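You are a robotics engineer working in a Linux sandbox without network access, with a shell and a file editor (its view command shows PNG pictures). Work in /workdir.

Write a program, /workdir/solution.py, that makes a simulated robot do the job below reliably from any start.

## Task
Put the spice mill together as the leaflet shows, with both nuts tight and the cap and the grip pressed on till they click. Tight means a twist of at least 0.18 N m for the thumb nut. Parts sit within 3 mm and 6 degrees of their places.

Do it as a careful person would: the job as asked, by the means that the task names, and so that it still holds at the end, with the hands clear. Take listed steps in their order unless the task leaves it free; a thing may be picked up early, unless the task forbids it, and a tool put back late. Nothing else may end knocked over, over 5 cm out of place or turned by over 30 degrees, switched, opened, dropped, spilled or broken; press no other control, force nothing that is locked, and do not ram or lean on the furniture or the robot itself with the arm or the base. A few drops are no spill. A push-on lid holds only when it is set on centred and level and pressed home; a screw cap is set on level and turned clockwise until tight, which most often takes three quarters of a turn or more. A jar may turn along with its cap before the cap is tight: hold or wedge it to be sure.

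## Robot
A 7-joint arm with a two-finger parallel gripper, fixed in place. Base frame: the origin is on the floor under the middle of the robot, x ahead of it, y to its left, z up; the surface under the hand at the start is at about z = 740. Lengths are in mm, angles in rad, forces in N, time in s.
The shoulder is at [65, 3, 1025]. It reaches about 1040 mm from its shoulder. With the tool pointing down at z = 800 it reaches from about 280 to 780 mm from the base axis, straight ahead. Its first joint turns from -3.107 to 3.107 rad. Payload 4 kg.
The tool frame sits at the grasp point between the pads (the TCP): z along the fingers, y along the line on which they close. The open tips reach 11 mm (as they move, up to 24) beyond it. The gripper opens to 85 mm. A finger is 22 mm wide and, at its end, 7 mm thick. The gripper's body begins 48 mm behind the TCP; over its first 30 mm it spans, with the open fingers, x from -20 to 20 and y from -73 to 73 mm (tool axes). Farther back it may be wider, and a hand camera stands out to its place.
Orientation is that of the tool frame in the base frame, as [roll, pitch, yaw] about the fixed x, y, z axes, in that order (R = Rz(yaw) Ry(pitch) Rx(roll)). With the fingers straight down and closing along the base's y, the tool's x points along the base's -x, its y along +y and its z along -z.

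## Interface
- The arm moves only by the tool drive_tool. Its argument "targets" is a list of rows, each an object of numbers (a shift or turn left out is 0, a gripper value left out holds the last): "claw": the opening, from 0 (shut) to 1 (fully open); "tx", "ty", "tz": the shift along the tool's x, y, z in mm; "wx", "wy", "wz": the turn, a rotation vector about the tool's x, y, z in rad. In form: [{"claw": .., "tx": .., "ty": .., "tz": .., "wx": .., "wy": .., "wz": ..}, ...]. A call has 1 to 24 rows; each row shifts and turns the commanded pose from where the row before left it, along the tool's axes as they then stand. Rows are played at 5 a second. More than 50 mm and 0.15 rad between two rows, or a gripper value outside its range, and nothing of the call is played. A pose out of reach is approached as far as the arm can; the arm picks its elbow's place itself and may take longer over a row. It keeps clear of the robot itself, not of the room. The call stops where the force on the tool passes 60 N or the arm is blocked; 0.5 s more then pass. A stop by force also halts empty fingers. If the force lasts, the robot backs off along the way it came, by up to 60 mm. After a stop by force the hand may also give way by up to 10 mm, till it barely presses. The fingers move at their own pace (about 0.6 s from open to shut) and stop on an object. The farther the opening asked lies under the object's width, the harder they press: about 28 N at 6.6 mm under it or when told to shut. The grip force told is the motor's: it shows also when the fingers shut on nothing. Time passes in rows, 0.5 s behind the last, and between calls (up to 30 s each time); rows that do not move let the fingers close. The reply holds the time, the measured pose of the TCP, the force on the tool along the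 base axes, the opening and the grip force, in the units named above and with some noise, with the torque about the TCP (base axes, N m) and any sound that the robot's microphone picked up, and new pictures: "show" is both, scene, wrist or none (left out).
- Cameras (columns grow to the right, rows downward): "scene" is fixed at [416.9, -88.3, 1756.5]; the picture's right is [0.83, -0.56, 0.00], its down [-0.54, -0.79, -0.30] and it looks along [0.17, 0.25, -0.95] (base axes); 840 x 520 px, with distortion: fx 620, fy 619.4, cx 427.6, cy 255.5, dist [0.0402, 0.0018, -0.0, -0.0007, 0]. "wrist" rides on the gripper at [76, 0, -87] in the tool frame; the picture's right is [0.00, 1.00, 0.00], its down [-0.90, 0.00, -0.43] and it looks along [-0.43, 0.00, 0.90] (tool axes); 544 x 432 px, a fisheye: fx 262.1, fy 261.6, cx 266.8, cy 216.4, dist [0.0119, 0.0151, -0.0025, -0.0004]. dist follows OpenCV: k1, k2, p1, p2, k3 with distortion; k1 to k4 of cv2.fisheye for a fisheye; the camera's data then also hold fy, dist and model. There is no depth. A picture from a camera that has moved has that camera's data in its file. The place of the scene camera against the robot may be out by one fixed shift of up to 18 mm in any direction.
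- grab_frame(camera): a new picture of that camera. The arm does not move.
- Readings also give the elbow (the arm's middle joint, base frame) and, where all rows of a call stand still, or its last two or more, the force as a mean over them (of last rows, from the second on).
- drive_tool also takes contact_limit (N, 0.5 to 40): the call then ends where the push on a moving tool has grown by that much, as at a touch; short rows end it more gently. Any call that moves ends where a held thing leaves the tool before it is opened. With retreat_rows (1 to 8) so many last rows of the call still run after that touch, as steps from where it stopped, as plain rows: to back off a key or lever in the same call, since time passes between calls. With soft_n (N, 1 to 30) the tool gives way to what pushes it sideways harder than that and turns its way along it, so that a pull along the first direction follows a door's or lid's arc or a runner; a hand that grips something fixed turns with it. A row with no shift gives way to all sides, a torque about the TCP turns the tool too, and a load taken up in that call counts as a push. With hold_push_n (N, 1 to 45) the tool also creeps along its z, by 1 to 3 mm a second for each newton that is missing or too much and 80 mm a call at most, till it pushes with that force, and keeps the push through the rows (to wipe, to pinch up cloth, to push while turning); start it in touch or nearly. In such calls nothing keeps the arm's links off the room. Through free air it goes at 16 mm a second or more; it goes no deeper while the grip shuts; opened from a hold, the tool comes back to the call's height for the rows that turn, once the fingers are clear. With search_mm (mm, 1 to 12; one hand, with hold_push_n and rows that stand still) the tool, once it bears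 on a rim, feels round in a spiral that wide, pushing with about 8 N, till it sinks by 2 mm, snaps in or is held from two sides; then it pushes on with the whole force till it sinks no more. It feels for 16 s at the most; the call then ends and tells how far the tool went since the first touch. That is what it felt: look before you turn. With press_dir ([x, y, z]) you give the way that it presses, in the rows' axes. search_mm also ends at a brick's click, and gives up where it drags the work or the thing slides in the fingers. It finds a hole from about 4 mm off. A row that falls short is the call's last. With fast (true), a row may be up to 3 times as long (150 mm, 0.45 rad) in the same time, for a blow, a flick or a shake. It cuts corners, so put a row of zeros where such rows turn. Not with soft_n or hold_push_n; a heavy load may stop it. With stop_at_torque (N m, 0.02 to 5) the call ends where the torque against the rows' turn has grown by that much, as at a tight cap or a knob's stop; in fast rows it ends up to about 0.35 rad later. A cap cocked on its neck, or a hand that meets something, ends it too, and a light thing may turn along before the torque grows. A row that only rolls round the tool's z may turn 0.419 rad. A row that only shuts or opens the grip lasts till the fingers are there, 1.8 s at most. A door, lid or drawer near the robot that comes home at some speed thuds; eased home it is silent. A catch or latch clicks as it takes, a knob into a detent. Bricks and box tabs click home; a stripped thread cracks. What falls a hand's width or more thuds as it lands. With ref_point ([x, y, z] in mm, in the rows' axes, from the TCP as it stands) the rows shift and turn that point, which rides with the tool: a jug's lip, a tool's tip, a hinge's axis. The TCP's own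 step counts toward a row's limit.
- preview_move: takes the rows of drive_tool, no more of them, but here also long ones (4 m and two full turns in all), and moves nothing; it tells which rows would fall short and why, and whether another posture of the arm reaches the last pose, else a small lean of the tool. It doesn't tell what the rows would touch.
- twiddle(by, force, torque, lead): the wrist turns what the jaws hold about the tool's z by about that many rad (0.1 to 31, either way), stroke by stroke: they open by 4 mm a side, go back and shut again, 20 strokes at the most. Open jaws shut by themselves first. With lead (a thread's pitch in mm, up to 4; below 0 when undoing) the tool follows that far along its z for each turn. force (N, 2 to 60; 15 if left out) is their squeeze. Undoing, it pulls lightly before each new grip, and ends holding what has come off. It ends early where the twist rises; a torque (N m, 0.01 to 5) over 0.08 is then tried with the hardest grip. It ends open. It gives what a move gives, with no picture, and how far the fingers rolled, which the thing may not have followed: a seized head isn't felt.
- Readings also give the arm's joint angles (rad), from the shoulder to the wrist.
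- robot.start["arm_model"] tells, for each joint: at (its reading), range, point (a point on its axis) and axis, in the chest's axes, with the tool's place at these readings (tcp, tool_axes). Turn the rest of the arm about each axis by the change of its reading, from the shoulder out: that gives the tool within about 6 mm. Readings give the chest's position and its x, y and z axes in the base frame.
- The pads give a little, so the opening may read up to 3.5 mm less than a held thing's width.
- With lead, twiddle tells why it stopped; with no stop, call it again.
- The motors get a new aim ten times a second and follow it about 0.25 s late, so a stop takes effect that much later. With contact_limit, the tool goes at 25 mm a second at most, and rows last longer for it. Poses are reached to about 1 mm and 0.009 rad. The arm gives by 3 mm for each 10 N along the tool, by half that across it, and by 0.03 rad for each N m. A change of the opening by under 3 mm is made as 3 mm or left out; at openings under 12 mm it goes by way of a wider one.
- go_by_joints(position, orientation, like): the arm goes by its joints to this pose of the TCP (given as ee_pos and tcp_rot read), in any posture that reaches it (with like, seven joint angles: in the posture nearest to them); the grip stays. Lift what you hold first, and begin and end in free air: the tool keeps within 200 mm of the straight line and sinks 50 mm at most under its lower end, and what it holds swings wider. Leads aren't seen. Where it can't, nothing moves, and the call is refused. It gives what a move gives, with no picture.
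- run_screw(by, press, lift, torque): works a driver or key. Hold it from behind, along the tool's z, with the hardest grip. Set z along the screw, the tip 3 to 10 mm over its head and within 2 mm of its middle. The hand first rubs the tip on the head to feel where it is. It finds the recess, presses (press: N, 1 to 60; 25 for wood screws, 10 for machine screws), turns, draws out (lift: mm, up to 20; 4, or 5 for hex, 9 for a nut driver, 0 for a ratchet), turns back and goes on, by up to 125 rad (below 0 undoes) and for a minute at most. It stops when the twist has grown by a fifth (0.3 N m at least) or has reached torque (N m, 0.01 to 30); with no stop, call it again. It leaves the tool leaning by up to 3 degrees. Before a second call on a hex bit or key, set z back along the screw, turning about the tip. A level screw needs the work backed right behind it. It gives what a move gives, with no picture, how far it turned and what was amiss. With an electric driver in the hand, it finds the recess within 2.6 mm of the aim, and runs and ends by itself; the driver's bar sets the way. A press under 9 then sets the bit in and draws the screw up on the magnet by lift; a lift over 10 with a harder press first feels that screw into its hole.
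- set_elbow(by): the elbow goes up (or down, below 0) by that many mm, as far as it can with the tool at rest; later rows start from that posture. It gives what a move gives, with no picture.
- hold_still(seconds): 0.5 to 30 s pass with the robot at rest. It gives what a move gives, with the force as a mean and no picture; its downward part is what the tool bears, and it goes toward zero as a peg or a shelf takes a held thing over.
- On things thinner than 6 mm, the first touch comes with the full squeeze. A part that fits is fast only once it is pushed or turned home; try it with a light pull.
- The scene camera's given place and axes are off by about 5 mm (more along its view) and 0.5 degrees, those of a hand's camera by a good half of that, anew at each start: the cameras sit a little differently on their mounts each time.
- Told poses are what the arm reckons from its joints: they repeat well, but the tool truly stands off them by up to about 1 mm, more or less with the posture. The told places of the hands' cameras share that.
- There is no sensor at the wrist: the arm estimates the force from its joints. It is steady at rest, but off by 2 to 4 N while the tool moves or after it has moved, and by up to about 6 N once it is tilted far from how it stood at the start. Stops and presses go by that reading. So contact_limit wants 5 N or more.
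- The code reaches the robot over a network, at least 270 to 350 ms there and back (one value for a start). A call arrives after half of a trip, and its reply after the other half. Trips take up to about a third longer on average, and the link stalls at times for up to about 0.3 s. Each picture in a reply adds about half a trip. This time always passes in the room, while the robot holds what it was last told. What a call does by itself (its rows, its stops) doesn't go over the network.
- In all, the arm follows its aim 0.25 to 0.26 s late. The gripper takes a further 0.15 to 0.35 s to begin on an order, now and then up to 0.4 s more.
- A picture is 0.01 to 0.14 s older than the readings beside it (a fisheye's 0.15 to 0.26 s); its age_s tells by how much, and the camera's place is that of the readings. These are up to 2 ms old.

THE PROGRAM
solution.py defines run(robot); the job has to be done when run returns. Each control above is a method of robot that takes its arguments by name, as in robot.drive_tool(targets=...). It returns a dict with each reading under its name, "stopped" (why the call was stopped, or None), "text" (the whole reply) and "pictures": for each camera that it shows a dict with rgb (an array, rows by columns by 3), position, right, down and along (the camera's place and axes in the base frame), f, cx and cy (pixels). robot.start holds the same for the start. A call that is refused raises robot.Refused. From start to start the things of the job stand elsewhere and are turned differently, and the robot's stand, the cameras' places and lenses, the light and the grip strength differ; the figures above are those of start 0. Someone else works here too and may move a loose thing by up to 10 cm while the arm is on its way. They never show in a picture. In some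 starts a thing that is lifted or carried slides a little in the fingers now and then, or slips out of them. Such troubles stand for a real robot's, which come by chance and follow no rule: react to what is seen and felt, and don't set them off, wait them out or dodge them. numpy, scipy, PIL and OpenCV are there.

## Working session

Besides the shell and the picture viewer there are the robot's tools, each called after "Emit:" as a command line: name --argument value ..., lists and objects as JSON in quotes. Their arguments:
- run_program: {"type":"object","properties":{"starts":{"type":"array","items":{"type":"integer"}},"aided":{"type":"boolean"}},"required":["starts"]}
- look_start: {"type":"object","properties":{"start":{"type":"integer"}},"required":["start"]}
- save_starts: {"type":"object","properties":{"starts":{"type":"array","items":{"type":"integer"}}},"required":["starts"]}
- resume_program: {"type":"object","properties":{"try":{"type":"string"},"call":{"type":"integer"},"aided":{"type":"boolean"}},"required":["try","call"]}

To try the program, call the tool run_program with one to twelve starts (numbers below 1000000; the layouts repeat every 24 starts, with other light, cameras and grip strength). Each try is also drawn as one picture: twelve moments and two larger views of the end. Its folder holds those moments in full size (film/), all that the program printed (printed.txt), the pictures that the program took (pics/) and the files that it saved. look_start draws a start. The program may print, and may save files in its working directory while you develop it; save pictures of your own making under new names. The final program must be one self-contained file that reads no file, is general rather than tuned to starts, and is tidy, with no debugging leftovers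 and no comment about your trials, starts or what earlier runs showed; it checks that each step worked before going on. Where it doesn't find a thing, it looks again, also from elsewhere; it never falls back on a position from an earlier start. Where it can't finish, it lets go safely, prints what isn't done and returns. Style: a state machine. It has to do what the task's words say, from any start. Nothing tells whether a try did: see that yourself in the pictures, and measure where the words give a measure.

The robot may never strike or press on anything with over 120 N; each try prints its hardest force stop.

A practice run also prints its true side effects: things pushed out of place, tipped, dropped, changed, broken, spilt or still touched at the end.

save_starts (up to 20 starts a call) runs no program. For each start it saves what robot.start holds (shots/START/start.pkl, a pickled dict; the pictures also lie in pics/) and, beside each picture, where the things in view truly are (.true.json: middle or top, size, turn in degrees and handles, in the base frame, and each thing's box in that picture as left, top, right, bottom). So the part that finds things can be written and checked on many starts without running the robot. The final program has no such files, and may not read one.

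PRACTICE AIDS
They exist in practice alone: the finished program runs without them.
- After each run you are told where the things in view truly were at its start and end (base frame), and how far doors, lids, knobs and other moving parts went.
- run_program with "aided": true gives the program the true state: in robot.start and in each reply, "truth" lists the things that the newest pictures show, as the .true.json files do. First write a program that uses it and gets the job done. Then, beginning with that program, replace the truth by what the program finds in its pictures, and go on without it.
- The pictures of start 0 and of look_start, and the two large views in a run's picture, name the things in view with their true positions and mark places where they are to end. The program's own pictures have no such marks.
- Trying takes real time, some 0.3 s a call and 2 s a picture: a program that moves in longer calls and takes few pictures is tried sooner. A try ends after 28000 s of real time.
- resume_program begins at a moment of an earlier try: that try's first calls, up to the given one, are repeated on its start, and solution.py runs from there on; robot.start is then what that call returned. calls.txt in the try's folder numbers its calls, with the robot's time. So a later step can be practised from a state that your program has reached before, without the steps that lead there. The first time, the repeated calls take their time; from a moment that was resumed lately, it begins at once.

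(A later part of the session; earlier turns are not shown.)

```bash
cd /workdir/dev; cat arm.py bench.py
```

```text
# ---------------------------------------------------------------- the arm

WRIST, FOREARM, UPPER_ARM = 309.5, 314.4, 420.8
LONGEST_SPAN = 720.0
LENS, SIGHT = np.array([76.0, 0.0, -87.0]), np.array([-0.43, 0.0, 0.90])
STILL = {'tx': 0.0}


class Setback(Exception):
    """A step did not go as it should."""


class Arm:
    """Drives the tool and keeps the pose that it was last told to take.

    An orientation is told as a lean away from straight down and a roll, which is 0 with the camera on the far side.
    """

    def __init__(self, robot):
        start = robot.start
        self.robot, self.reading, self.mount = robot, start, Pose()
        self.heard = collections.Counter()
        self.aim = self.pose
        first, second = start['arm_model']['point'][:2]
        self.shoulder = Pose(start['chest position'], np.transpose(start['chest axes']))([*first[:2], second[2]])

    @property
    def pose(self):
        return Pose(self.reading['ee_pos'], Rotation.from_euler('xyz', self.reading['tcp_rot']).as_matrix())

    @property
    def opening(self):
        return int(np.clip(round(self.reading['opening']), 0, 85))

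    @property
    def at_limit(self):
        return 'out of reach' in self.reading.get('text', '')

    @property
    def twisted(self):
        """Whether the arm is far from its plain posture."""
        joints = np.abs(self.reading['joint angles'])
        return joints[2] > 1.2 or joints[6] > 2.9 or abs(self.lean_and_roll(self.pose)[1]) > 2.6

    def azimuth(self, p):
        return heading(p - self.shoulder)

    def lean_and_roll(self, pose):
        lean = turn_of(swing(-UP, pose.R[:, 2]))
        return lean, wrap(heading(turn(-lean) @ pose.R[:, 0]) - self.azimuth(pose.p))

    def posed(self, p, lean, roll):
        return Pose(p, turn(lean) @ turn(UP * (self.azimuth(p) + roll)) @ np.diag([1.0, -1.0, -1.0]))

    def wrist(self, pose):
        return pose.p - WRIST * pose.R[:, 2] - self.shoulder

    def reaches(self, pose):
        """Whether the arm can take a pose with its elbow up and its wrist joints clear of their stops."""
        wrist = self.wrist(pose)
        span = np.linalg.norm(wrist)
        if not 255 < span <= LONGEST_SPAN or abs(self.lean_and_roll(pose)[1]) > 2.4:
            return False
        side = level(heading(wrist) + math.pi / 2)
        bend = math.acos((span ** 2 + FOREARM ** 2 - UPPER_ARM ** 2) / (2 * span * FOREARM))
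        forearm = turn(side * bend) @ wrist / span
        hinge = np.cross(forearm, pose.R[:, 2])
        x, y, _ = (hinge * np.sign(hinge @ side) + 0.3 * side) @ pose.R
        return abs(math.atan2(x, -y)) < 2.5 and angle_between(forearm, pose.R[:, 2]) < 1.85

    def drawn_in(self, pose):
        """The pose, brought towards the shoulder's axis as far as it is out of reach."""
        wrist = self.wrist(pose)
        excess = math.hypot(*wrist[:2]) - math.sqrt(LONGEST_SPAN ** 2 - wrist[2] ** 2)
        return pose.shifted(-level(heading(wrist)) * max(excess, 0.0))

    def path(self, poses, step=45.0):
        """Poses a row apart along straight lines through the given ones, without the first."""
        path = []
        for a, b in zip(poses[:-1], poses[1:]):
            (lean0, roll0), (lean1, roll1) = self.lean_and_roll(a), self.lean_and_roll(b)
            for n in itertools.count(max(1, math.ceil(np.linalg.norm(b.p - a.p) / step))):
                leg = [self.posed(a.p + (b.p - a.p) * f, lean0 + (lean1 - lean0) * f, roll0 + (roll1 - roll0) * f)
                       for f in np.linspace(0, 1, n + 1)]
                if all(np.linalg.norm(turn_of(u.R.T @ v.R)) < 0.14 for u, v in zip(leg[:-1], leg[1:])):
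                    break
            path += leg[1:]
        return path

    def send(self, control, **arguments):
        self.reading = getattr(self.robot, control)(**arguments)
        self.heard.update(re.findall('[a-z]+', self.reading.get('heard') or ''))

    def follow(self, path, opening=None, still=0, show=None, **options):
        """Play a path; tells why it stopped early, or None."""
        poses = [self.aim] + list(path) + [path[-1] if path else self.aim] * still
        steps = [a.inv() @ b for a, b in zip(poses[:-1], poses[1:])]
        rows = [dict(zip(('tx', 'ty', 'tz', 'wx', 'wy', 'wz'), np.round(np.r_[s.p, turn_of(s.R)], 6).tolist()))
                for s in steps]
        if opening is not None:
            rows[0]['claw'] = float(np.clip(opening / 85, 0, 1))
        for first in range(0, len(rows), 24):
            last = first + 24 >= len(rows)
            self.send('drive_tool', targets=rows[first:first + 24], **options, **({'show': show} if show and last else {}))
            if self.reading['stopped'] or self.at_limit:
                self.aim = self.pose
                return self.reading['stopped'] or 'the arm has come to a limit'
        self.aim = poses[-1]
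        trace('lag', self.pose.p - self.aim.p, turn_of(self.pose.R @ self.aim.R.T), self.reading['ft_force'], np.linalg.norm(self.wrist(self.aim))) if not options and np.linalg.norm(self.pose.p - self.aim.p) > 4 else None
        strayed = self.aim.inv() @ self.pose
        if still and not options and (np.linalg.norm(strayed.p) > 2.5 or np.linalg.norm(turn_of(strayed.R)) > 0.02):
            self.aim = self.pose
        return None

    def run(self, path, **options):
        """Play a path that nothing should stop."""
        stopped = self.follow(path, **options)
        if stopped:
            raise Setback(stopped)

    def go(self, *poses, step=45.0, **options):
        self.run(self.path([self.aim, *poses], step), **options)

    def feel(self, pose, force, step=5.0, enough=1.0):
        """Move straight towards a pose until something pushes back with `force`; tells how far short it ends.

        The force reading is noisy, so a touch more than `enough` short counts only if a second try gets no further.
        """
        way, short = unit(pose.p - self.aim.p), math.inf
        while True:
            path = self.path([self.aim, pose], step)
            leg, before = path[:23], short
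            stopped = self.follow(leg, still=1, contact_limit=force)
            if stopped and 'as much as was asked' not in stopped:
                raise Setback(stopped)
            short = (pose.p - self.pose.p) @ way
            touch = Pose(pose.p - way * short, min(leg, key=lambda p: np.linalg.norm(p.p - self.pose.p)).R)
            if stopped:
                self.aim = touch
            elif (self.aim.p - touch.p) @ way > 1.5 and np.dot(self.reading['ft_force'], way) < -4:
                self.go(touch)
            elif len(leg) == len(path):
                return short
            if short <= enough or before - short < 1.0:
                return short

    def approach(self, pose, way, legs, force=9.0):
        """Feel along a direction towards a pose, taking out the arm's following error at each of the given
        distances before it; tells whether the way was free."""
        for left in legs:
            stop = pose.shifted(-way * left)
            short = self.feel(stop, force, 6.0 if left > 4 else 3.0)
            trace('leg', left, self.pose.p - stop.p, self.reading['ft_force'])
            if (stop.p - self.aim.p) @ way > 2.5 or short > 12:
                return False
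            if not self.reading['stopped']:
                self.aim = self.aim.shifted(self.pose.p - stop.p)
        return True

    def grip(self, opening):
        self.send('drive_tool', targets=[{'claw': float(np.clip(opening / 85, 0, 1))}])

    def call(self, control, **arguments):
        """Use a control that moves the tool in its own way."""
        self.send(control, **arguments)
        self.aim = self.pose

    def rise(self, z):
        self.follow(self.path([self.aim, self.drawn_in(self.aim.shifted(UP * max(z - self.aim.p[2], 0)))]), still=1)

    def straighten(self, azimuth):
        """Take the plain posture, elbow up and tool down, well above the table."""
        home = self.posed(self.shoulder + 400 * level(azimuth) - 20 * UP, np.zeros(3), 0.0)
        self.call('go_by_joints', position=home.p.tolist(), like=[azimuth, 0.3, 0.0, 1.7, 0.0, 1.1, 0.0],
                  orientation=Rotation.from_matrix(home.R).as_euler('xyz').tolist())

    def unwind(self):
        """Roll the hand about its own axis until its joint is well within its range."""
        joint = self.reading['joint angles'][6]
        angles = np.linspace(0, joint - np.clip(joint, -0.8, 0.8), 9)[1:]
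        self.run([self.aim.turned(self.aim.R[:, 2] * angle) for angle in angles], still=1)

    def view(self):
        """The wrist camera's picture from where the tool stands."""
        if 'wrist' not in self.reading.get('pictures', {}):
            self.run([], still=2, show='wrist')
        view = View(self.reading['pictures']['wrist'], self.mount)
        view.tool, view.hand = self.pose, hand_shape(self.opening)
        return view

    def viewpoint(self, target, distance, lean, roll):
        """The tool's pose that has the camera's axis run through a target at the given distance."""
        R = self.posed(target, lean, roll).R
        return Pose(target - R @ (LENS + distance * SIGHT), R)


# ---------------------------------------------------------------- the table

TABLE = 740.0


class Bench:
    """What is known to stand on the table: the trays, the loose parts, and the mill from its body up."""

    def __init__(self):
        self.trays, self.loose, self.mill = {}, [], []
        self.false_leads = []

    def things(self, but=None):
        return [t for t in self.loose + self.mill if t is not but]

    def forget(self, thing):
        self.loose = [t for t in self.loose if t is not thing]

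    def points(self, but=None):
        rims = [t.pose(t.shape.edge_points) for t in self.trays.values()]
        return np.vstack(rims + [t.points for t in self.things(but)])

    @property
    def frame(self):
        """Midway between the trays, with x pointing away from the robot."""
        a, b = (t.pose.p for t in self.trays.values())
        ahead = np.cross(a - b, UP)
        return upright([*(a + b)[:2] / 2, TABLE], heading(ahead * (ahead @ a)))

    def floor_at(self, P):
        P = np.asarray(P, float)[..., :2]
        on_tray = [np.all(abs((P - t.pose.p[:2]) @ t.pose.R[:2, :2]) < t.shape.hi[:2], axis=-1)
                   for t in self.trays.values()]
        return TABLE + TRAY_FLOOR * np.any(on_tray, axis=0)

    def covers(self, P):
        """Whether points lie over the part of the table that is worked on, in front of the leaflet."""
        if len(self.trays) < 2:
            return (P[..., 0] > 0) & (np.linalg.norm(P[..., :2], axis=-1) > 350)
        x, y, _ = np.moveaxis(self.frame.inv()(P), -1, 0)
        return (x > -420) & (x < 150) & (abs(y) < 620)

    def grid(self, centre, radius, size):
        steps = spread(-radius, radius, size)
        P = np.array([[centre[0] + x, centre[1] + y, 0] for x in steps for y in steps if math.hypot(x, y) < radius])
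        P[:, 2] = self.floor_at(P)
        return P[self.covers(P)]

    def room(self, bulk, pose, points):
        """How far a bulk at a pose stays from the points, the table and the leaflet, up to 20 mm."""
        corners = pose(bulk.corners)
        x, _, z = self.frame.inv()(corners).T
        return min(bulk.gap(pose.inv()(points)), (corners[:, 2] - self.floor_at(corners)).min(),
                   (160 + 0.6 * z - x).min())

    def search(self, view, kind, ways, centre, radius):
        """The best of the sightings, or None."""
        return likeliest([view], self.sightings(view, kind, ways, centre, radius), self.things())

    def sightings(self, view, kind, ways, centre, radius):
        """Fits in a picture of a kind of thing that rests near a centre and is not known yet."""
        shape, others = SHAPES[kind], self.things()
        size = 80 if np.ptp([shape.lo, shape.hi], axis=0)[:2].max() > 90 else 40
        paint = 'brown' if kind == 'body' else collections.Counter(shape.skin_paints).most_common(1)[0][0]
        probes = np.array([[x, y, shape.middle[2]] for x in spread(-0.6, 0.6, 0.05) * size
                           for y in spread(-0.6, 0.6, 0.05) * size])
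        cells = self.grid(centre, radius, size)
        cells = [cell for cell in cells[view.shows(cells)]
                 if (1.2 * size) ** 2 * sample(view.paints[paint], view.pixels(cell + probes)).mean()
                 > min(0.1 * shape.radius ** 2, 0.3 * size ** 2)]
        fits = []
        for R in ways:
            seeds = [t for cell in cells for t in headings(view, resting(kind, R, cell, cell[2]))]
            rough = (t for _, t in sorted((slide(view, t, 0.6 * size) for t in seeds), key=lambda s: -s[0]))
            rough = (t for t in rough if self.covers(t.middle) and share_shown(view, t, others) > 0.4)
            seeds = [resting(kind, t.pose.R, t.middle, self.floor_at(t.middle)) for t in itertools.islice(rough, 40)]
            fits += [t for t in spot(view, seeds, 8, others, keep=4) if not any(t.overlaps(o) for o in others)]
        for thing in fits:
            thing.match *= ramp(share_shown(view, thing, others), 0.3, 0.7) * paint_match(view, thing, others)
        return [t for t in fits if all(np.linalg.norm(t.middle - p) > 12 for p in self.false_leads)]


# ---------------------------------------------------------------- grasps

# Where the pads meet a part: the point midway between them, the width there, half the height that they can
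# touch, how far below the point the tips go, the direction in which they close (None: any across its axis)
# and how far out of level that may be.
Hold = collections.namedtuple('Hold', 'point width band depth across banks', defaults=(None, (0.0,)))
X, Y = np.eye(3)[:2]
BANKS = (0.0, -0.1, 0.1, -0.2, 0.2, -0.3, 0.3)
LEANS = (0.0, *(s * a for a in (0.08, 0.15, 0.22, 0.3, 0.4, 0.55, 0.7, 0.85, 1.0) for s in (-1, 1)))
HOLDS = {
    'body': [Hold((0, 0, 54), 58, 14, 14, Y)],
    'drawer': [Hold((0, -41.5, 19.8), 17.5, 5, 15, X)],
    'deck': [Hold((x, 0, 6), 64, 6, 4.6, X) for x in (-49.9, 49.9)],
    'ring': [Hold((0, 0, 15), 54, 5, 3.6)],
    'spindle': [Hold((0, 0, 66), 9.8, 12, 11)],
    'hopper': [Hold((0, 0, 35), 57.9, 9, 13)],
    'nut': [Hold((0, 0, 9.5), 25.3, 5, 7)],
    'cover': [Hold((0, 0, 4), 58, 4, 2.6)],
    'collar': [Hold((0, 0, 4.85), 23.8, 4.85, 3.45)],
    'arm': [Hold((0, 0, 4.85), 21.8, 4.85, 3.45, Y)],
    'cap': [Hold((0, 0, 6.5), 17.9, 6.5, 4.5)],
    'grip': [Hold((0, 0, 23.6), 28, 6, 14)],
}
# Holds that are good only for moving a part to a free spot.
SPARE_HOLDS = {
    'drawer': [Hold((x, 0, 24), 50.3, 10, 10, Y) for x in (-26, 26)],
    'deck': [Hold((0, 0, 6), 58.2, 6, 4.6, Y)],
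    'arm': [Hold((36, 0, 4.45), 11.5, 4.45, 3, Y, BANKS), Hold((CRANK, 0, 15), 5.8, 4, 4)],
}
TIP_ROOM = 1.4

# A grasp: the tool's pose, the part's pose in the tool once the fingers have closed, and the hold.
Grasp = collections.namedtuple('Grasp', 'tool held hold')
Plan = collections.namedtuple('Plan', 'grasp opening goal')


def backed_off(tool, by):
    return tool.shifted(-by * tool.R[:, 2])


def alike(kind, pose):
    """The poses in which a part looks the same as in this one."""
    repeats = REPEATS.get(kind, 24)
    return [pose @ upright((0, 0, 0), 2 * math.pi * k / repeats) for k in range(repeats)]


def grasps(part, hold, floor):
    """The ways to close the fingers on a part's hold with their tips above the floor and the part's own foot."""
    point, axis, tip = part.pose(hold.point), part.pose.R[:, 2], tip_reach(hold.width)
    if hold.across is not None:
        closings = [side * part.pose.R @ hold.across for side in (-1, 1)]
    elif abs(axis[2]) > 0.8:
        closings = [part.pose.R @ level(a) for a in np.arange(24) * math.pi / 12]
    else:
        closings = [side * turn(axis * bank) @ unit(np.cross(UP, axis)) for side in (-1, 1) for bank in BANKS]
    corners = np.array([[x, y, tip] for x in (-11, 11) for y in (-hold.width / 2 - 5, hold.width / 2 + 5)])
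    band = point + np.outer(spread(-hold.band, hold.band, 0.5), axis)
    for y, lean, bank in itertools.product([y for y in closings if abs(y[2]) < 0.4], LEANS, hold.banks):
        up = unit(UP - y * y[2])
        z = turn(y * lean) @ -up
        deep = Pose(point + z * (hold.depth - tip), np.array([np.cross(y, z), y, z]).T)
        if z @ axis < -0.3:
            sunk = -hold.depth - ((deep(corners) - point) @ axis).min() - 3 * (axis[2] < 0.8)
            deep = deep.shifted(axis * max(sunk, 0))
        banked = deep.turned(deep.R[:, 0] * bank, point)
        least = max(floor + TIP_ROOM - banked(corners)[:, 2].min(), 0) / up[2]
        for shallower in np.arange(0, max(hold.depth - 2, 1), 3):
            square, tool = (pose.shifted(up * (least + shallower)) for pose in (deep, banked))
            x, _, depth = square.inv()(band).T
            if np.count_nonzero((abs(x) < 10) & (depth < tip - (2 if shallower else 0.7))) < 6:
                break
            awkwardness = abs(lean) + 1.5 * (abs(bank) + abs(y[2])) + 0.1 * shallower
            yield Grasp(tool, square.inv() @ part.pose, hold), awkwardness


def plan_move(arm, bench, part, goals, steepest, holds):
    """The handiest grasp by which a part can be set at one of the goals, with the tool leaning `steepest` at most."""
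    others = bench.points(but=part)
    everything = np.vstack([others, part.points])
    present_roll = arm.lean_and_roll(arm.aim)[1]
    goal_ups = np.array([goal.R[2] for goal in goals])

    def fits(tool):
        return all(arm.reaches(pose) for pose in (tool, backed_off(tool, 55), tool.shifted(UP * 20)))

    def crowding(room):
        return 0.03 * max(12 - room, 0) if room > 0.8 else math.inf

    def room_for(tool, opening, points):
        hand = hand_shape(round(opening))
        return min(hand.gap(tool.inv()(points)), bench.room(hand, tool, points[:0]) * 8)

    def goals_for(grasp):
        _, bank, down = (goal_ups @ grasp.held.R.T).T
        return [goals[k] for k in np.flatnonzero((abs(bank) < 0.06) & (-down >= math.cos(steepest)))]

    def best_goal(grasp, opening):
        options = []
        for goal in goals_for(grasp):
            tool = goal @ grasp.held.inv()
            if room_for(tool, opening, others[:0]) > 0.8 and fits(tool):
                lean, roll = arm.lean_and_roll(tool)
                room = min(room_for(tool, o, others) for o in (grasp.hold.width, opening))
                options.append((crowding(room) + 0.12 * abs(roll) + 0.3 * np.linalg.norm(lean), goal))
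        return min(options, key=lambda o: o[0], default=(math.inf, None))

    queue = []
    for hold in holds:
        for grasp, awkwardness in grasps(part, hold, bench.floor_at(part.pose(hold.point))):
            if goals_for(grasp):
                roll = arm.lean_and_roll(grasp.tool)[1]
                queue.append((awkwardness + 0.1 * abs(roll) + 0.02 * abs(roll - present_roll), len(queue), grasp, None))
    heapq.heapify(queue)
    while queue:
        cost, index, grasp, opening = heapq.heappop(queue)
        if opening:
            price, goal = best_goal(grasp, opening)
            if price < math.inf:
                return Plan(grasp, opening, goal)
        elif fits(grasp.tool):
            closed = room_for(grasp.tool, grasp.hold.width, others)
            price, opening = min((crowding(min(closed, room_for(grasp.tool, o, everything))) + extra, o)
                                 for o, extra in ((grasp.hold.width + 18, 0), (grasp.hold.width + 9, 0.05)))
            if price < math.inf:
                heapq.heappush(queue, (cost + price, index, grasp, opening))
    return None
```

```bash
cd /workdir/dev; ls ../runs | tail -10; for r in $(ls ../runs | grep '^022'); do echo "--- $r"; grep -E "SETBACK|twiddle|pinched|press |touch " ../runs/$r/trace.txt | sed -E 's/  +/ /g' | cut -c1-200; done
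```

```text
019_start40
019_start41
022_start34
022_start35
022_start36
022_start39
022_start40
022_start42
022_start43
022_start44
--- 022_start34
[113] twiddle fingers rolled: 15.184 | strokes: 6 [-70.93 0.27 97.45]
[114] twiddle fingers rolled: 15.708 | strokes: 6 [-70.79 0. 94.65]
[115] stopped: twiddle the twist at the wrist rose to the torque asked for
[115] twiddle fingers rolled: 5.742 | strokes: 4 | stopped: the twist at the wrist rose to the torque asked for [-70.29 -1.79 93.74]
[136] twiddle fingers rolled: 15.184 | strokes: 6 [ 66.06 -0.02 100.69]
[137] twiddle fingers rolled: 12.566 | strokes: 5 [66.37 0.48 99.59]
[138] stopped: twiddle the twist at the wrist rose to the torque asked for
[138] twiddle fingers rolled: 8.988 | strokes: 5 | stopped: the twist at the wrist rose to the torque asked for [65.97 -0.4 98.6 ]
[202] touch 2.50 (-0.50, -0.90, 0.80) Counter()
[203] press 20 [1.08 0.44 1.18] (-5.31, -1.50, 17.45) Counter({'snap': 1})
[237] pinched 44.50 24.40 (1.30, -5.20, -1.20) [-0.07 -0.89 -0.14] Counter({'snap': 1})
--- 022_start35
[114] twiddle fingers rolled: 15.01 | strokes: 6 [-69.81 0.79 99.26]
[115] twiddle fingers rolled: 15.708 | strokes: 6 [-70.05 0.41 96.57]
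[116] stopped: twiddle the twist at the wrist rose to the torque asked for
[116] twiddle fingers rolled: 6.301 | strokes: 5 | stopped: the twist at the wrist rose to the torque asked for [-68.58 -0.89 95.28]
[138] twiddle fingers rolled: 15.184 | strokes: 6 [65.8 0.45 99.17]
[139] twiddle fingers rolled: 15.708 | strokes: 6 [66.03 0.07 97.45]
[140] stopped: twiddle the twist at the wrist rose to the torque asked for
[140] twiddle fingers rolled: 5.847 | strokes: 5 | stopped: the twist at the wrist rose to the torque asked for [66.51 -1.61 96.06]
[145] SETBACK it is not clearly where it was
[186] SETBACK stopped in row 8: the held thing left the tool; the commanded pose is now the measured one
[242] touch 1.96 (-1.10, -1.10, 1.80) Counter()
[243] press 20 [0.58 0.54 0.69] (-3.45, -0.05, 17.61) Counter({'snap': 1})
[276] pinched 44.50 36.80 (0.00, 0.10, -2.80) [-0.53 0.46 -0.23] Counter({'snap': 1})
--- 022_start36
[114] twiddle fingers rolled: 15.184 | strokes: 6 [-66.45 -0.71 100.52]
[115] twiddle fingers rolled: 15.708 | strokes: 6 [-66.91 -1.02 97.92]
[116] stopped: twiddle the twist at the wrist rose to the torque asked for
[116] twiddle fingers rolled: 6.301 | strokes: 5 | stopped: the twist at the wrist rose to the torque asked for [-67.66 -0.98 97.52]
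[136] twiddle fingers rolled: 15.184 | strokes: 6 [ 69.79 -0.01 102.12]
[137] twiddle fingers rolled: 15.708 | strokes: 6 [ 69.92 -0.44 100.03]
[138] stopped: twiddle the twist at the wrist rose to the torque asked for
[138] twiddle fingers rolled: 5.847 | strokes: 4 | stopped: the twist at the wrist rose to the torque asked for [68.82 0.23 99.41]
[206] touch 1.93 (-1.20, -2.20, 1.50) Counter()
[207] press 20 [1.33 1.11 0.45] (-5.27, -2.55, 17.57) Counter({'snap': 1})
[240] pinched 44.50 33.90 (3.80, -6.20, 1.80) [-0.05 0.22 0.34] Counter({'snap': 1})
--- 022_start39
[112] twiddle fingers rolled: 15.01 | strokes: 6 [-68.14 0.81 99.6 ]
[113] twiddle fingers rolled: 15.708 | strokes: 6 [-68.32 0.51 97.4 ]
[114] stopped: twiddle the twist at the wrist rose to the torque asked for
[114] twiddle fingers rolled: 6.51 | strokes: 5 | stopped: the twist at the wrist rose to the torque asked for [-67.82 0.57 97.8 ]
[138] twiddle fingers rolled: 15.184 | strokes: 6 [ 67.38 -0.67 100.06]
[139] twiddle fingers rolled: 15.708 | strokes: 6 [67.51 -0.34 98.55]
[140] stopped: twiddle the twist at the wrist rose to the torque asked for
[140] twiddle fingers rolled: 5.864 | strokes: 4 | stopped: the twist at the wrist rose to the torque asked for [67.44 -0.7 97.35]
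[207] touch 2.09 (0.00, -0.90, 1.60) Counter()
[208] press 20 [0.23 0.87 0.68] (-3.21, -3.52, 17.72) Counter({'snap': 1})
[243] pinched 44.40 40.70 (1.30, -1.40, -2.10) [ 0.39 -0.94 -0.43] Counter({'snap': 1})
--- 022_start40
[113] twiddle fingers rolled: 15.01 | strokes: 6 [-69.6 0.48 98.77]
[114] twiddle fingers rolled: 15.708 | strokes: 6 [-69.66 -0.39 96.66]
[115] stopped: twiddle the twist at the wrist rose to the torque asked for
[115] twiddle fingers rolled: 6.51 | strokes: 5 | stopped: the twist at the wrist rose to the torque asked for [-68.24 -0.72 95.46]
[146] twiddle fingers rolled: 15.184 | strokes: 6 [66.25 0.04 99.44]
[147] twiddle fingers rolled: 15.708 | strokes: 6 [66.82 0.6 97.24]
[148] stopped: twiddle the twist at the wrist rose to the torque asked for
[148] twiddle fingers rolled: 5.847 | strokes: 4 | stopped: the twist at the wrist rose to the torque asked for [66.22 -0.19 97.04]
[216] touch 2.21 (-1.20, -0.40, 2.30) Counter()
[217] press 20 [0.44 0.49 0.81] (-3.86, 0.10, 17.64) Counter({'snap': 1})
[263] pinched 44.40 29.10 (-0.30, -1.20, 2.50) [ 0.1 -0.73 -0.26] Counter({'snap': 1})
--- 022_start42
[113] twiddle fingers rolled: 15.01 | strokes: 6 [-66.82 0.4 98.46]
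[114] twiddle fingers rolled: 15.708 | strokes: 6 [-66.86 -0.49 96.25]
[115] stopped: twiddle the twist at the wrist rose to the torque asked for
[115] twiddle fingers rolled: 6.51 | strokes: 5 | stopped: the twist at the wrist rose to the torque asked for [-68.13 -0.37 95.47]
[137] twiddle fingers rolled: 15.184 | strokes: 6 [ 69.6 1.08 101.89]
[138] twiddle fingers rolled: 15.708 | strokes: 6 [69.46 0.15 99.81]
[139] stopped: twiddle the twist at the wrist rose to the torque asked for
[139] twiddle fingers rolled: 6.283 | strokes: 5 | stopped: the twist at the wrist rose to the torque asked for [68.31 0.56 99.09]
[204] touch 2.38 (0.90, 0.60, 0.80) Counter()
[205] press 20 [0.31 0.14 1.01] (-3.72, 0.50, 17.21) Counter({'snap': 1})
[238] pinched 44.40 35.90 (2.80, -3.30, -1.00) [ 0.62 -0.68 -0.59] Counter({'snap': 1})
--- 022_start43
[120] twiddle fingers rolled: 15.01 | strokes: 6 [-68.99 0.51 98.63]
[121] twiddle fingers rolled: 15.708 | strokes: 6 [-68.44 0.17 94.82]
[122] stopped: twiddle the twist at the wrist rose to the torque asked for
[122] twiddle fingers rolled: 5.707 | strokes: 6 | stopped: the twist at the wrist rose to the torque asked for [-68.63 -0.39 94.42]
[141] twiddle fingers rolled: 15.184 | strokes: 6 [66.88 1.2 98.95]
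[142] twiddle fingers rolled: 15.708 | strokes: 6 [67.47 1.56 95.84]
[143] stopped: twiddle the twist at the wrist rose to the torque asked for
[143] twiddle fingers rolled: 5.184 | strokes: 7 | stopped: the twist at the wrist rose to the torque asked for [68.09 -0.18 95.94]
[209] touch 2.74 (-0.60, 2.20, 1.20) Counter()
[210] press 20 [0.45 0.45 1.25] (-2.19, -0.53, 17.31) Counter({'snap': 1})
[243] pinched 44.60 36.70 (-0.70, 0.30, 0.40) [ 0.57 -0.59 -0.17] Counter({'snap': 1})
--- 022_start44
[104] SETBACK the fingers did not close on it
[128] twiddle fingers rolled: 15.01 | strokes: 6 [-66.39 -0.42 101.06]
[129] twiddle fingers rolled: 15.708 | strokes: 6 [-66.13 -0. 97.74]
[130] stopped: twiddle the twist at the wrist rose to the torque asked for
[130] twiddle fingers rolled: 6.51 | strokes: 5 | stopped: the twist at the wrist rose to the torque asked for [-68.36 -1.17 97.24]
[135] SETBACK it is not clearly where it was
[160] twiddle fingers rolled: 15.184 | strokes: 6 [ 71.11 0.21 100.16]
[161] twiddle fingers rolled: 15.708 | strokes: 6 [71.05 -0.39 97.77]
[162] stopped: twiddle the twist at the wrist rose to the torque asked for
[162] twiddle fingers rolled: 5.864 | strokes: 4 | stopped: the twist at the wrist rose to the torque asked for [69.65 1.09 96.75]
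[226] touch 1.41 (1.00, 0.00, 0.30) Counter({'snap': 1})
[271] pinched 44.30 45.30 (2.80, -0.20, -0.20) [-0.07 -0.16 0.28] Counter({'snap': 1})
```

```bash
cd /workdir/dev; sed -n '/^\[9[0-9]\]/,/^\[112\]/p' ../runs/022_start44/trace.txt | sed -E 's/  +/ /g' | cut -c1-190 | grep -v -E "leg |search [a-z]+ " | head -50; echo ......; grep -n -A14 "^\[13[3-5]\] == LOCATE" ../runs/022_start44/trace.txt | sed -E 's/  +/ /g' | cut -c1-190 | head -24; ls ../runs/022_start44 ../runs/022_start44/film
```

```text
[90] == AIM hopper t=285 cpu=49 mb=603
[92] load [-0.43 -0.69 -0.12] [ 0. -0.01 -0. ] 0.63
[92] mill [558.97 31.24 739.93] [ 0.32 0.11 -0.04] -0.07 0.78
[92] guide [ -0.17 -0.53 168.28] -0.25 0.41
[92] == INSERT hopper t=292 cpu=50 mb=603
[97] in 0.79 [-0.41 0.05 92.59] (0.20, 0.60, 1.90) stopped in row 11: the force on the tool changed by as much as was asked; the commanded pose now lies on the row's line, as far along as th
[99] == CHECK hopper t=310 cpu=51 mb=603
[99] mill [558.83 31.42 739.91] [-0.14 0.17 -0.02] 0.06 0.79
[99] check [-0.59 0.62 92.68] 0.05 179.84 0.58 (0.58, 0.59, 0.29, 0.18, 0.15, 0.13)
[99] == LOCATE first thumb nut t=310 cpu=52 mb=603
[100] close [565.05 313.84 751.82] [ 0.41 -0.37 -0.02] 3.19 0.00 0.76
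[100] == PICK first thumb nut t=315 cpu=52 mb=603
[100] grasp [565.05 313.84 771.02] ([0. 0. 0.], 0.02) 43.30 False ([0. 0. 0.], -0.13)
[104] closed [-1.1 0. 0.38] 0.00 36.40 (-0.50, 0.20, 1.40)
[104] SETBACK the fingers did not close on it
[104] == RECOVER first thumb nut t=324 cpu=53 mb=603
[107] == LOCATE first thumb nut t=329 cpu=53 mb=603
[107] == EXAMINE first thumb nut t=329 cpu=53 mb=603
[110] examined 3 [557.5 375.41 752.18] [ 0.49 -0.01 0.35] 11.49 1.01 0.71
[110] == PICK first thumb nut t=342 cpu=56 mb=603
[110] grasp [557.42 375.52 771.55] ([-0. -0.01 0. ], 0.34) 43.30 False ([ 0. -0.02 0. ], -0.13)
......
162:[133] == LOCATE second thumb nut t=572 cpu=57 mb=603
163-[133] == SURVEY second thumb nut t=572 cpu=57 mb=603
164-[134] search nut ([523.96 240.85 752.63], 0.43, 1.57)
165:[134] == LOCATE second thumb nut t=576 cpu=59 mb=603
166-[135] close [517.04 253.46 752.65] [-6.92 12.61 0.02] -5.67 90.76 0.20
167-[135] SETBACK it is not clearly where it was
168-[135] == RECOVER second thumb nut t=585 cpu=62 mb=603
169-[137] == LOCATE second thumb nut t=588 cpu=62 mb=603
170-[137] == SURVEY second thumb nut t=588 cpu=62 mb=603
171-[138] search nut ([594.58 271.5 751.84], 0.81, 0.00)
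172-[138] == LOCATE second thumb nut t=591 cpu=64 mb=603
173-[138] == EXAMINE second thumb nut t=591 cpu=64 mb=603
174-[141] examined 3 [594.75 270.76 752.54] [ 0.17 -0.73 0.7 ] 0.64 1.62 0.76
175-[141] == PICK second thumb nut t=606 cpu=67 mb=603
176-[141] grasp [594.89 271.16 771.93] ([-0.02 0.01 0. ], -0.72) 43.30 False ([ 0. -0.02 0. ], 0.14)
177-[143] leg 8 [ 0.06 0.27 -0.63] (1.40, -2.70, 1.60)
178-[144] leg 0 [ 0.51 -0.56 -0.33] (2.70, -0.40, 1.90)
179-[148] closed [-0.92 0. 0.17] 25.90 44.40 (2.00, 0.20, 1.90)
../runs/022_start44:
calls.log
calls.txt
film
film.png
pics
printed.txt
solution.py
states.pkl
trace.txt

../runs/022_start44/film:
00_0s.png
01_58s.png
02_94s.png
03_122s.png
04_161s.png
05_209s.png
06_281s.png
07_352s.png
08_566s.png
09_786s.png
10_971s.png
11_1125s.png
```

```bash
cd /workdir/dev; cat geo0.py parts.py
```

```text
import collections
import contextlib
import enum
import functools
import heapq
import itertools
import math
import re

import cv2
import numpy as np
from scipy.optimize import minimize
from scipy.spatial.transform import Rotation

UP = np.array([0.0, 0.0, 1.0])


# ---------------------------------------------------------------- geometry

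def unit(v):
    v = np.asarray(v, float)
    return v / (np.linalg.norm(v, axis=-1, keepdims=True) + 1e-12)


def wrap(angle, period=2 * math.pi):
    return (angle + period / 2) % period - period / 2


def turn(vector):
    return cv2.Rodrigues(np.asarray(vector, float))[0]


def turn_of(matrix):
    return Rotation.from_matrix(matrix).as_rotvec()


def heading(v):
    return math.atan2(v[1], v[0])


def level(angle):
    return np.array([math.cos(angle), math.sin(angle), 0.0])


def angle_between(a, b):
    return math.atan2(np.linalg.norm(np.cross(a, b)), np.dot(a, b))


def swing(a, b):
    """The shortest turn that takes direction a to direction b."""
    return turn(unit(np.cross(a, b)) * angle_between(a, b))


class Pose:
    """A rigid placement: axes R and origin p."""

    def __init__(self, p=(0, 0, 0), R=None):
        self.p = np.array(p, float)
        self.R = np.eye(3) if R is None else np.array(R, float)

    def __matmul__(self, other):
        return Pose(self.p + self.R @ other.p, self.R @ other.R)

    def __call__(self, points):
        return np.asarray(points, float) @ self.R.T + self.p

    def inv(self):
        return Pose(-self.R.T @ self.p, self.R.T)

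    def shifted(self, by):
        return Pose(self.p + by, self.R)

    def turned(self, vector, about=None):
        about = self.p if about is None else about
        Q = turn(vector)
        return Pose(about + Q @ (self.p - about), Q @ self.R)

    @property
    def yaw(self):
        return heading(self.R[:, 0])

    @property
    def tilt(self):
        return angle_between(self.R[:, 2], UP)


def upright(p, yaw=0.0):
    return Pose(p, turn(UP * yaw))


def square_up(matrix):
    u, _, vt = np.linalg.svd(matrix)
    return u @ vt


# ---------------------------------------------------------------- shapes

class Box:
    def __init__(self, xs, ys, zs, paint=None):
        self.lo, self.hi = np.array([xs, ys, zs], float).T
        self.paint = paint

    def inside(self, P, margin):
        return np.all((P > self.lo + margin) & (P < self.hi - margin), axis=-1)

    def creases(self, gap):
        points, tangents = [], []
        for a in range(3):
            b, c = (a + 1) % 3, (a + 2) % 3
            along = spread(self.lo[a], self.hi[a], gap)
            for vb in (self.lo[b], self.hi[b]):
                for vc in (self.lo[c], self.hi[c]):
                    P = np.zeros((len(along), 3))
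                    P[:, a], P[:, b], P[:, c] = along, vb, vc
                    points.append(P)
                    tangents.append(np.tile(np.eye(3)[a], (len(along), 1)))
        return np.vstack(points), np.vstack(tangents)

    def skin(self, gap):
        points, normals = [], []
        for a in range(3):
            b, c = (a + 1) % 3, (a + 2) % 3
            B, C = np.meshgrid(spread(self.lo[b], self.hi[b], gap), spread(self.lo[c], self.hi[c], gap))
            for value, sign in ((self.lo[a], -1), (self.hi[a], 1)):
                P = np.zeros((B.size, 3))
                P[:, a], P[:, b], P[:, c] = value, B.ravel(), C.ravel()
                points.append(P)
                normals.append(np.tile(sign * np.eye(3)[a], (B.size, 1)))
        return np.vstack(points), np.vstack(normals)

    def outline(self, eye, gap):
        return np.zeros((0, 3)), np.zeros((0, 3)), np.zeros((0, 3))


class Lathe:
    """A turned solid; the profile (radius, height) runs up its outer side."""

    def __init__(self, profile, paint=None, at=(0, 0, 0), axis=UP):
        self.profile = np.array(profile, float)
        self.paint = paint
        self.place = Pose(at, swing(UP, np.asarray(axis, float)))
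        r, z = self.profile[:, 0].max(), self.profile[:, 1]
        corners = self.place([[-r, -r, z.min()], [r, r, z.max()]])
        self.lo, self.hi = corners.min(0), corners.max(0)

    def inside(self, P, margin):
        Q = self.place.inv()(P)
        r, z = self.profile.T
        limit = np.interp(Q[..., 2], z + 1e-6 * np.arange(len(z)), r)
        return ((np.hypot(Q[..., 0], Q[..., 1]) < limit - margin)
                & (Q[..., 2] > z[0] + margin) & (Q[..., 2] < z[-1] - margin))

    def circle(self, r, z, gap):
        a = spread(0, 2 * math.pi * r, min(gap, max(0.5 * r, 1.0))) / r
        out = np.stack([np.cos(a), np.sin(a), 0 * a], 1)
        return self.place(out * r + UP * z), out @ self.place.R.T

    def creases(self, gap):
        rings = [self.circle(r, z, gap) for r, z in self.profile]
        return np.vstack([P for P, _ in rings]), np.cross(self.place.R[:, 2], np.vstack([N for _, N in rings]))

    def skin(self, gap):
        line = np.vstack([[0, self.profile[0, 1]], self.profile, [0, self.profile[-1, 1]]])
        points, normals = [], []
        for a, b in zip(line[:-1], line[1:]):
            length = np.linalg.norm(b - a)
            dr, dz = (b - a) / length
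            for s in spread(0, length, gap):
                P, out = self.circle(a[0] + s * dr, a[1] + s * dz, gap)
                points.append(P)
                normals.append(out * dz - self.place.R[:, 2] * dr)
        return np.vstack(points), np.vstack(normals)

    def outline(self, eye, gap):
        """Where the curved sides turn away from an eye: points, tangents and normals."""
        e = self.place.inv()(eye)
        rho, phi = math.hypot(e[0], e[1]), heading(e)
        rows = [np.zeros((0, 9))]
        for (r0, z0), (r1, z1) in zip(self.profile[:-1], self.profile[1:]):
            if z1 - z0 < 0.01:
                continue
            slope = (r1 - r0) / (z1 - z0)
            cos = (r0 + slope * (e[2] - z0)) / (rho + 1e-9)
            if abs(cos) >= 1:
                continue
            s = spread(0, z1 - z0, gap)[:, None]
            for side in (-1, 1):
                out = level(phi + side * math.acos(cos))
                along = out * slope + UP
                P = out * r0 + UP * z0 + s * along
                rows.append(np.hstack([P, np.tile(np.r_[unit(along), unit(out - slope * UP)], (len(P), 1))]))
        rows = np.vstack(rows)
        return self.place(rows[:, :3]), rows[:, 3:6] @ self.place.R.T, rows[:, 6:] @ self.place.R.T


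def spread(lo, hi, gap):
    n = max(1, round(abs(hi - lo) / gap))
    return lo + (np.arange(n) + 0.5) * (hi - lo) / n


def rod(r, z0, z1, paint=None, x=0.0):
    return Lathe([(r, z0), (r, z1)], paint, (x, 0, 0))


def slab(length, width, z0, z1, paint=None, x=0.0):
    return Box((x - length / 2, x + length / 2), (-width / 2, width / 2), (z0, z1), paint)


class Shape:
    """Solids added in order, where one with no paint is cut out, with the edges and faces that a camera sees."""

    def __init__(self, solids, gap=2.0):
        self.solids, self.gap, self.templates = solids, gap, {}
        self.lo = np.min([s.lo for s in solids if s.paint], 0)
        self.hi = np.max([s.hi for s in solids if s.paint], 0)
        self.middle = (self.lo + self.hi) / 2
        self.radius = np.linalg.norm(self.hi - self.lo) / 2
        P, T = (np.vstack(a) for a in zip(*(s.creases(gap) for s in solids)))
        U = unit(np.cross(T, [0.3, 0.5, 0.81]))
        a = spread(0, 2 * math.pi, 0.13)[:, None, None]
        filled = self.inside(P + 0.2 * (np.cos(a) * U + np.sin(a) * np.cross(T, U))).mean(0)
        keep = (filled > 0.05) & (filled < 0.95) & (abs(filled - 0.5) > 0.07)
        self.edge_points, self.edge_tangents = P[keep], T[keep]
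        skins = [s.skin(1.5 * gap) for s in solids]
        P = np.vstack([P for P, _ in skins])
        N = np.vstack([N if s.paint else -N for s, (_, N) in zip(solids, skins)])
        paints = np.concatenate([[s.paint or solids[0].paint] * len(P) for s, (P, _) in zip(solids, skins)])
        keep = self.inside(P - 0.2 * N) & ~self.inside(P + 0.2 * N)
        self.skin_points, self.skin_normals, self.skin_paints = P[keep], N[keep], paints[keep]

    def inside(self, P, margin=0.0):
        flat = P.reshape(-1, 3)
        result = np.zeros(len(flat), bool)
        near = np.flatnonzero(np.all((flat > self.lo + margin) & (flat < self.hi - margin), axis=1))
        if len(near):
            Q, hit = flat[near], np.zeros(len(near), bool)
            for s in self.solids:
                hit = hit | s.inside(Q, margin) if s.paint else hit & ~s.inside(Q, -margin)
            result[near] = hit
        return result.reshape(P.shape[:-1])

    def hides(self, P, eye, margin=0.25):
        """Which points lie behind this shape as seen from the eye."""
        ray = unit(eye - P) + 1e-9
        a, b = (self.lo - P) / ray, (self.hi - P) / ray
        first, last = np.maximum(np.minimum(a, b).max(1), 0.3), np.maximum(a, b).min(1)
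        crossing = np.flatnonzero(last > first)
        hidden = np.zeros(len(P), bool)
        if len(crossing):
            first, last = first[crossing, None], last[crossing, None]
            steps = int(np.clip((last - first).max() / 1.5, 8, 36))
            s = first + (last - first) * spread(0, 1, 1 / steps) ** 1.5
            hidden[crossing] = self.inside(P[crossing, None] + s[..., None] * ray[crossing, None], margin).any(1)
        return hidden

    def edges(self, eye):
        """Points and tangents of the edges that an eye sees."""
        P, T, N = (np.vstack(a) for a in zip(*(s.outline(eye, self.gap) for s in self.solids if s.paint)))
        keep = self.inside(P - 0.2 * N) & ~self.inside(P + 0.2 * N)
        P, T = np.vstack([self.edge_points, P[keep]]), np.vstack([self.edge_tangents, T[keep]])
        seen = ~self.hides(P, eye)
        return P[seen], T[seen]

    def faces(self, eye, most=150):
        """Surface points that an eye sees, with their paints."""
        facing = np.einsum('ij,ij->i', unit(eye - self.skin_points), self.skin_normals)
        index = np.flatnonzero(facing > 0.3)
        index = index[np.linspace(0, len(index) - 1, min(len(index), most)).astype(int)]
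        index = index[~self.hides(self.skin_points[index], eye)]
        return self.skin_points[index], self.skin_paints[index]

    def template(self, eye):
        """A thinned-out copy of edges() and faces(), shared among nearby eyes."""
        away = eye - self.middle
        key = tuple(np.round(unit(away) * 8).astype(int)) + (round(3 * math.log(np.linalg.norm(away))),)
        if key not in self.templates:
            P, T = self.edges(eye)
            index = np.linspace(0, len(P) - 1, min(len(P), 140)).astype(int)
            self.templates[key] = (P[index], T[index], *self.faces(eye, 70))
        return self.templates[key]


class Boxes:
    """A rough bulk made of boxes, given by their lowest and highest corners."""

    def __init__(self, lo, hi):
        self.lo, self.hi = np.atleast_2d(lo), np.atleast_2d(hi)
        self.corners = np.vstack([np.where(high, self.hi, self.lo) for high in itertools.product((0, 1), repeat=3)])

    def hides(self, P, eye, margin):
        ray = (P - eye)[:, None] + 1e-9
        a, b = (self.lo + margin - eye) / ray, (self.hi - margin - eye) / ray
        first, last = np.minimum(a, b).max(2), np.maximum(a, b).min(2)
        return ((first < last) & (first > 0) & (first < 1)).any(1)

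    def gap(self, P, most=20.0):
        """The distance to the nearest of the points, if less than `most`."""
        P = P[np.all((P > self.lo.min(0) - most) & (P < self.hi.max(0) + most), axis=1), None]
        outside = np.maximum(np.maximum(self.lo - P, P - self.hi), 0)
        return math.sqrt(np.einsum('ijk,ijk->ij', outside, outside).min(initial=most ** 2))


# ---------------------------------------------------------------- the things

STUD = 68.0
CRANK = 75.0
TRAY_FLOOR = 4.6


def both_ends(make):
    return [make(-STUD), make(STUD)]


def tray(paint):
    return Shape([slab(238.5, 268.5, 0, 12, paint), slab(230, 260, TRAY_FLOOR, 12)], gap=5)


SHAPES = {
    'body': Shape([slab(189.4, 109.2, 1.5, 13.5, 'black'), slab(163.8, 57.9, 13.5, 69.7, 'brown'),
                   slab(60.3, 40, 49.7, 69.7), Box((-52.25, 52.25), (-29, 23), (13.5, 49.7)),
                   Box((-34, 34), (-29.5, -28.9), (53.5, 65.5), 'brass'),
                   *both_ends(lambda x: rod(2.9, 69.7, 103.3, 'steel', x)), *both_ends(lambda x: rod(5, 0, 1.5, 'black', x)),
                   slab(60.3, 13.8, 53, 58.3, 'steel'), rod(9, 58.3, 67.6, 'steel'), rod(5.1, 58.3, 67.6)], gap=2.5),
    'drawer': Shape([slab(101.6, 50.3, 0, 34, 'wood'), slab(92.3, 41, 4, 34),
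                     Lathe([(3, 0), (3, 8.9), (8.75, 8.9), (8.75, 18.4)], 'brass', (0, -25.15, 19.8), (0, -1, 0))]),
    'deck': Shape([slab(164.2, 58.2, 0, 11.9, 'wood'), rod(20.9, 0, 11.9),
                   *both_ends(lambda x: rod(8.8, 11.9, 21.7, 'brass', x)),
                   *both_ends(lambda x: rod(3.55, 0, 21.7, None, x))]),
    'ring': Shape([Lathe([(20, 0), (20, 10), (27, 10), (27, 20)], 'white'), rod(16.1, 0, 20)], gap=1.5),
    'spindle': Shape([rod(4.5, 0, 13.7, 'steel'), Lathe([(12.6, 13.7), (12.6, 21.7), (6.9, 36.2)], 'white'),
                      rod(4.9, 36.2, 100, 'steel'), slab(7.2, 7.2, 100, 109, 'steel'),
                      Lathe([(2.85, 109), (2.85, 117), (1.6, 120)], 'steel')], gap=1.5),
    'hopper': Shape([slab(161.7, 24.1, 0, 3.7, 'brass'),
                     Lathe([(26.9, 0), (26.9, 3.7), (20.7, 3.7), (28.95, 26.6), (28.95, 44)], 'brass'),
                     Lathe([(17.7, 0), (26.2, 26.6), (26.2, 44)]), *both_ends(lambda x: rod(3.65, 0, 3.7, None, x)),
                     slab(53, 4.8, 35, 40.5, 'brass'), rod(8.6, 32, 40.5, 'brass'), rod(5.5, 32, 40.5)], gap=1.5),
    'nut': Shape([Lathe([(8, 0), (8, 4.5), (12.65, 4.5), (12.65, 14.5)], 'steel'), rod(3.6, 0, 14.5)], gap=1.2),
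    'cover': Shape([Lathe([(29, 0), (29, 7.9), (27, 10)], 'brown'), rod(5.45, 0, 10)], gap=1.5),
    'collar': Shape([rod(11.9, 0, 9.7, 'red'), rod(5.6, 0, 9.7)], gap=1.2),
    'arm': Shape([slab(21.8, 21.8, 0, 9.7, 'black'), Box((10.9, CRANK), (-5.75, 5.75), (0, 8.9), 'black'),
                  rod(9.95, 0, 9.7, 'black', CRANK), slab(8.2, 8.2, 0, 9.7),
                  Lathe([(2.9, 9.7), (2.9, 19), (1.75, 22)], 'steel', (CRANK, 0, 0))], gap=1.5),
    'cap': Shape([Lathe([(8.95, 0), (8.95, 12.9), (5, 17)], 'brass'), rod(3.2, 0, 12)], gap=1.0),
    'grip': Shape([Lathe([(10, 0), (10, 12), (14, 18.5), (14, 28.7), (9, 33.7)], 'wood'), rod(3.2, 0, 13)], gap=1.2),
    'teal tray': tray('teal'),
    'blue tray': tray('blue'),
}

# How often a thing repeats in one turn about its upright axis; 0 for a round one.
REPEATS = {'body': 1, 'drawer': 1, 'arm': 1, 'deck': 2, 'hopper': 2, 'spindle': 4, 'teal tray': 2, 'blue tray': 2}

# The ways in which a thing can rest on a flat top, as turns in degrees about its x and y.
RESTS = {
    'drawer': [(0, 0), (-90, 0), (180, 0)],
    'deck': [(0, 0), (180, 0)],
    'ring': [(0, 0), (180, 0), (0, 90)],
    'spindle': [(0, 0), (0, 95)],
    'hopper': [(0, 0), (180, 0)],
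    'nut': [(0, 0), (180, 0), (0, 90)],
    'cover': [(0, 0), (180, 0), (0, 90)],
    'collar': [(0, 0), (0, 90)],
    'arm': [(0, 0), (90, 0), (-90, 0), (180, 9)],
    'cap': [(0, 0), (0, 90), (180, 0)],
    'grip': [(0, 78), (0, 90), (0, 0), (180, 0)],
}


def rests(kind):
    return [turn([0, math.radians(b), 0]) @ turn([math.radians(a), 0, 0]) for a, b in RESTS.get(kind, [(0, 0)])]


class Thing:
    """A shape at a pose, with how well the last picture bore that pose out."""

    def __init__(self, kind, pose, match=0.0):
        self.kind, self.shape, self.pose, self.match = kind, SHAPES[kind], pose, match

    def at(self, pose):
        return Thing(self.kind, pose)

    @property
    def middle(self):
        return self.pose(self.shape.middle)

    def points(self):
        return self.pose(np.vstack([self.shape.edge_points, self.shape.skin_points[::3]]))

    def holds(self, P):
        return self.shape.inside(self.pose.inv()(P))

    def overlaps(self, other):
        return other.holds(self.pose(self.shape.skin_points - 1.5 * self.shape.skin_normals)).mean() > 0.04


def resting(kind, R, middle, floor):
    """A thing turned by R, its middle over the given spot and its lowest point on the floor."""
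    shape = SHAPES[kind]
    p = np.asarray(middle, float)[:2] - (R @ shape.middle)[:2]
    return Thing(kind, Pose([*p, floor - (shape.edge_points @ R[2]).min()], R))


# ---------------------------------------------------------------- the hand's bulk

def tip_reach(opening):
    """How far the fingertips stand beyond the TCP."""
    return math.sqrt(57 ** 2 - (opening / 2 - 5.5) ** 2) - 32.6


@functools.lru_cache(None)
def hand_shape(opening):
    half, tip = opening / 2, tip_reach(opening)
    swung = 0.8 * (1 - opening / 85)
    knuckle = np.array([30.6 + 31.7 * math.cos(swung - 0.12), -83.5 + 31.7 * math.sin(swung - 0.12)])
    halves = [(11, half, half + 7.3, tip - 38, tip), (8, half + 7, half + 14, tip - 38, tip - 6),
              (14, half, half + 17, tip - 52, tip - 38), (14, half + 10, half + 31, tip - 57, tip - 45),
              (20, 0, 38, -80, -48), (40, 0, 44, -145, -78), (47, 0, 47, -350, -145)]
    for width, a, b in ((19.5, np.array([13.2, -77.5]), np.array([half + 8.3, tip - 52])),
                        (13.5, knuckle, np.array([half + 25.7, tip - 51]))):
        for y, z in np.linspace(a, b, 6):
            halves.append((width, y - 6.5, y + 6.5, z - 6, z + 6))
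    lo = [(-w, y, z0) for w, y0, y1, z0, _ in halves for y in (y0, -y1)]
    hi = [(w, y, z1) for w, y0, y1, _, z1 in halves for y in (y1, -y0)]
    return Boxes(lo + [(40, -26, -130), (40, -50, -215)], hi + [(106, 26, -67), (100, 50, -140)])
```

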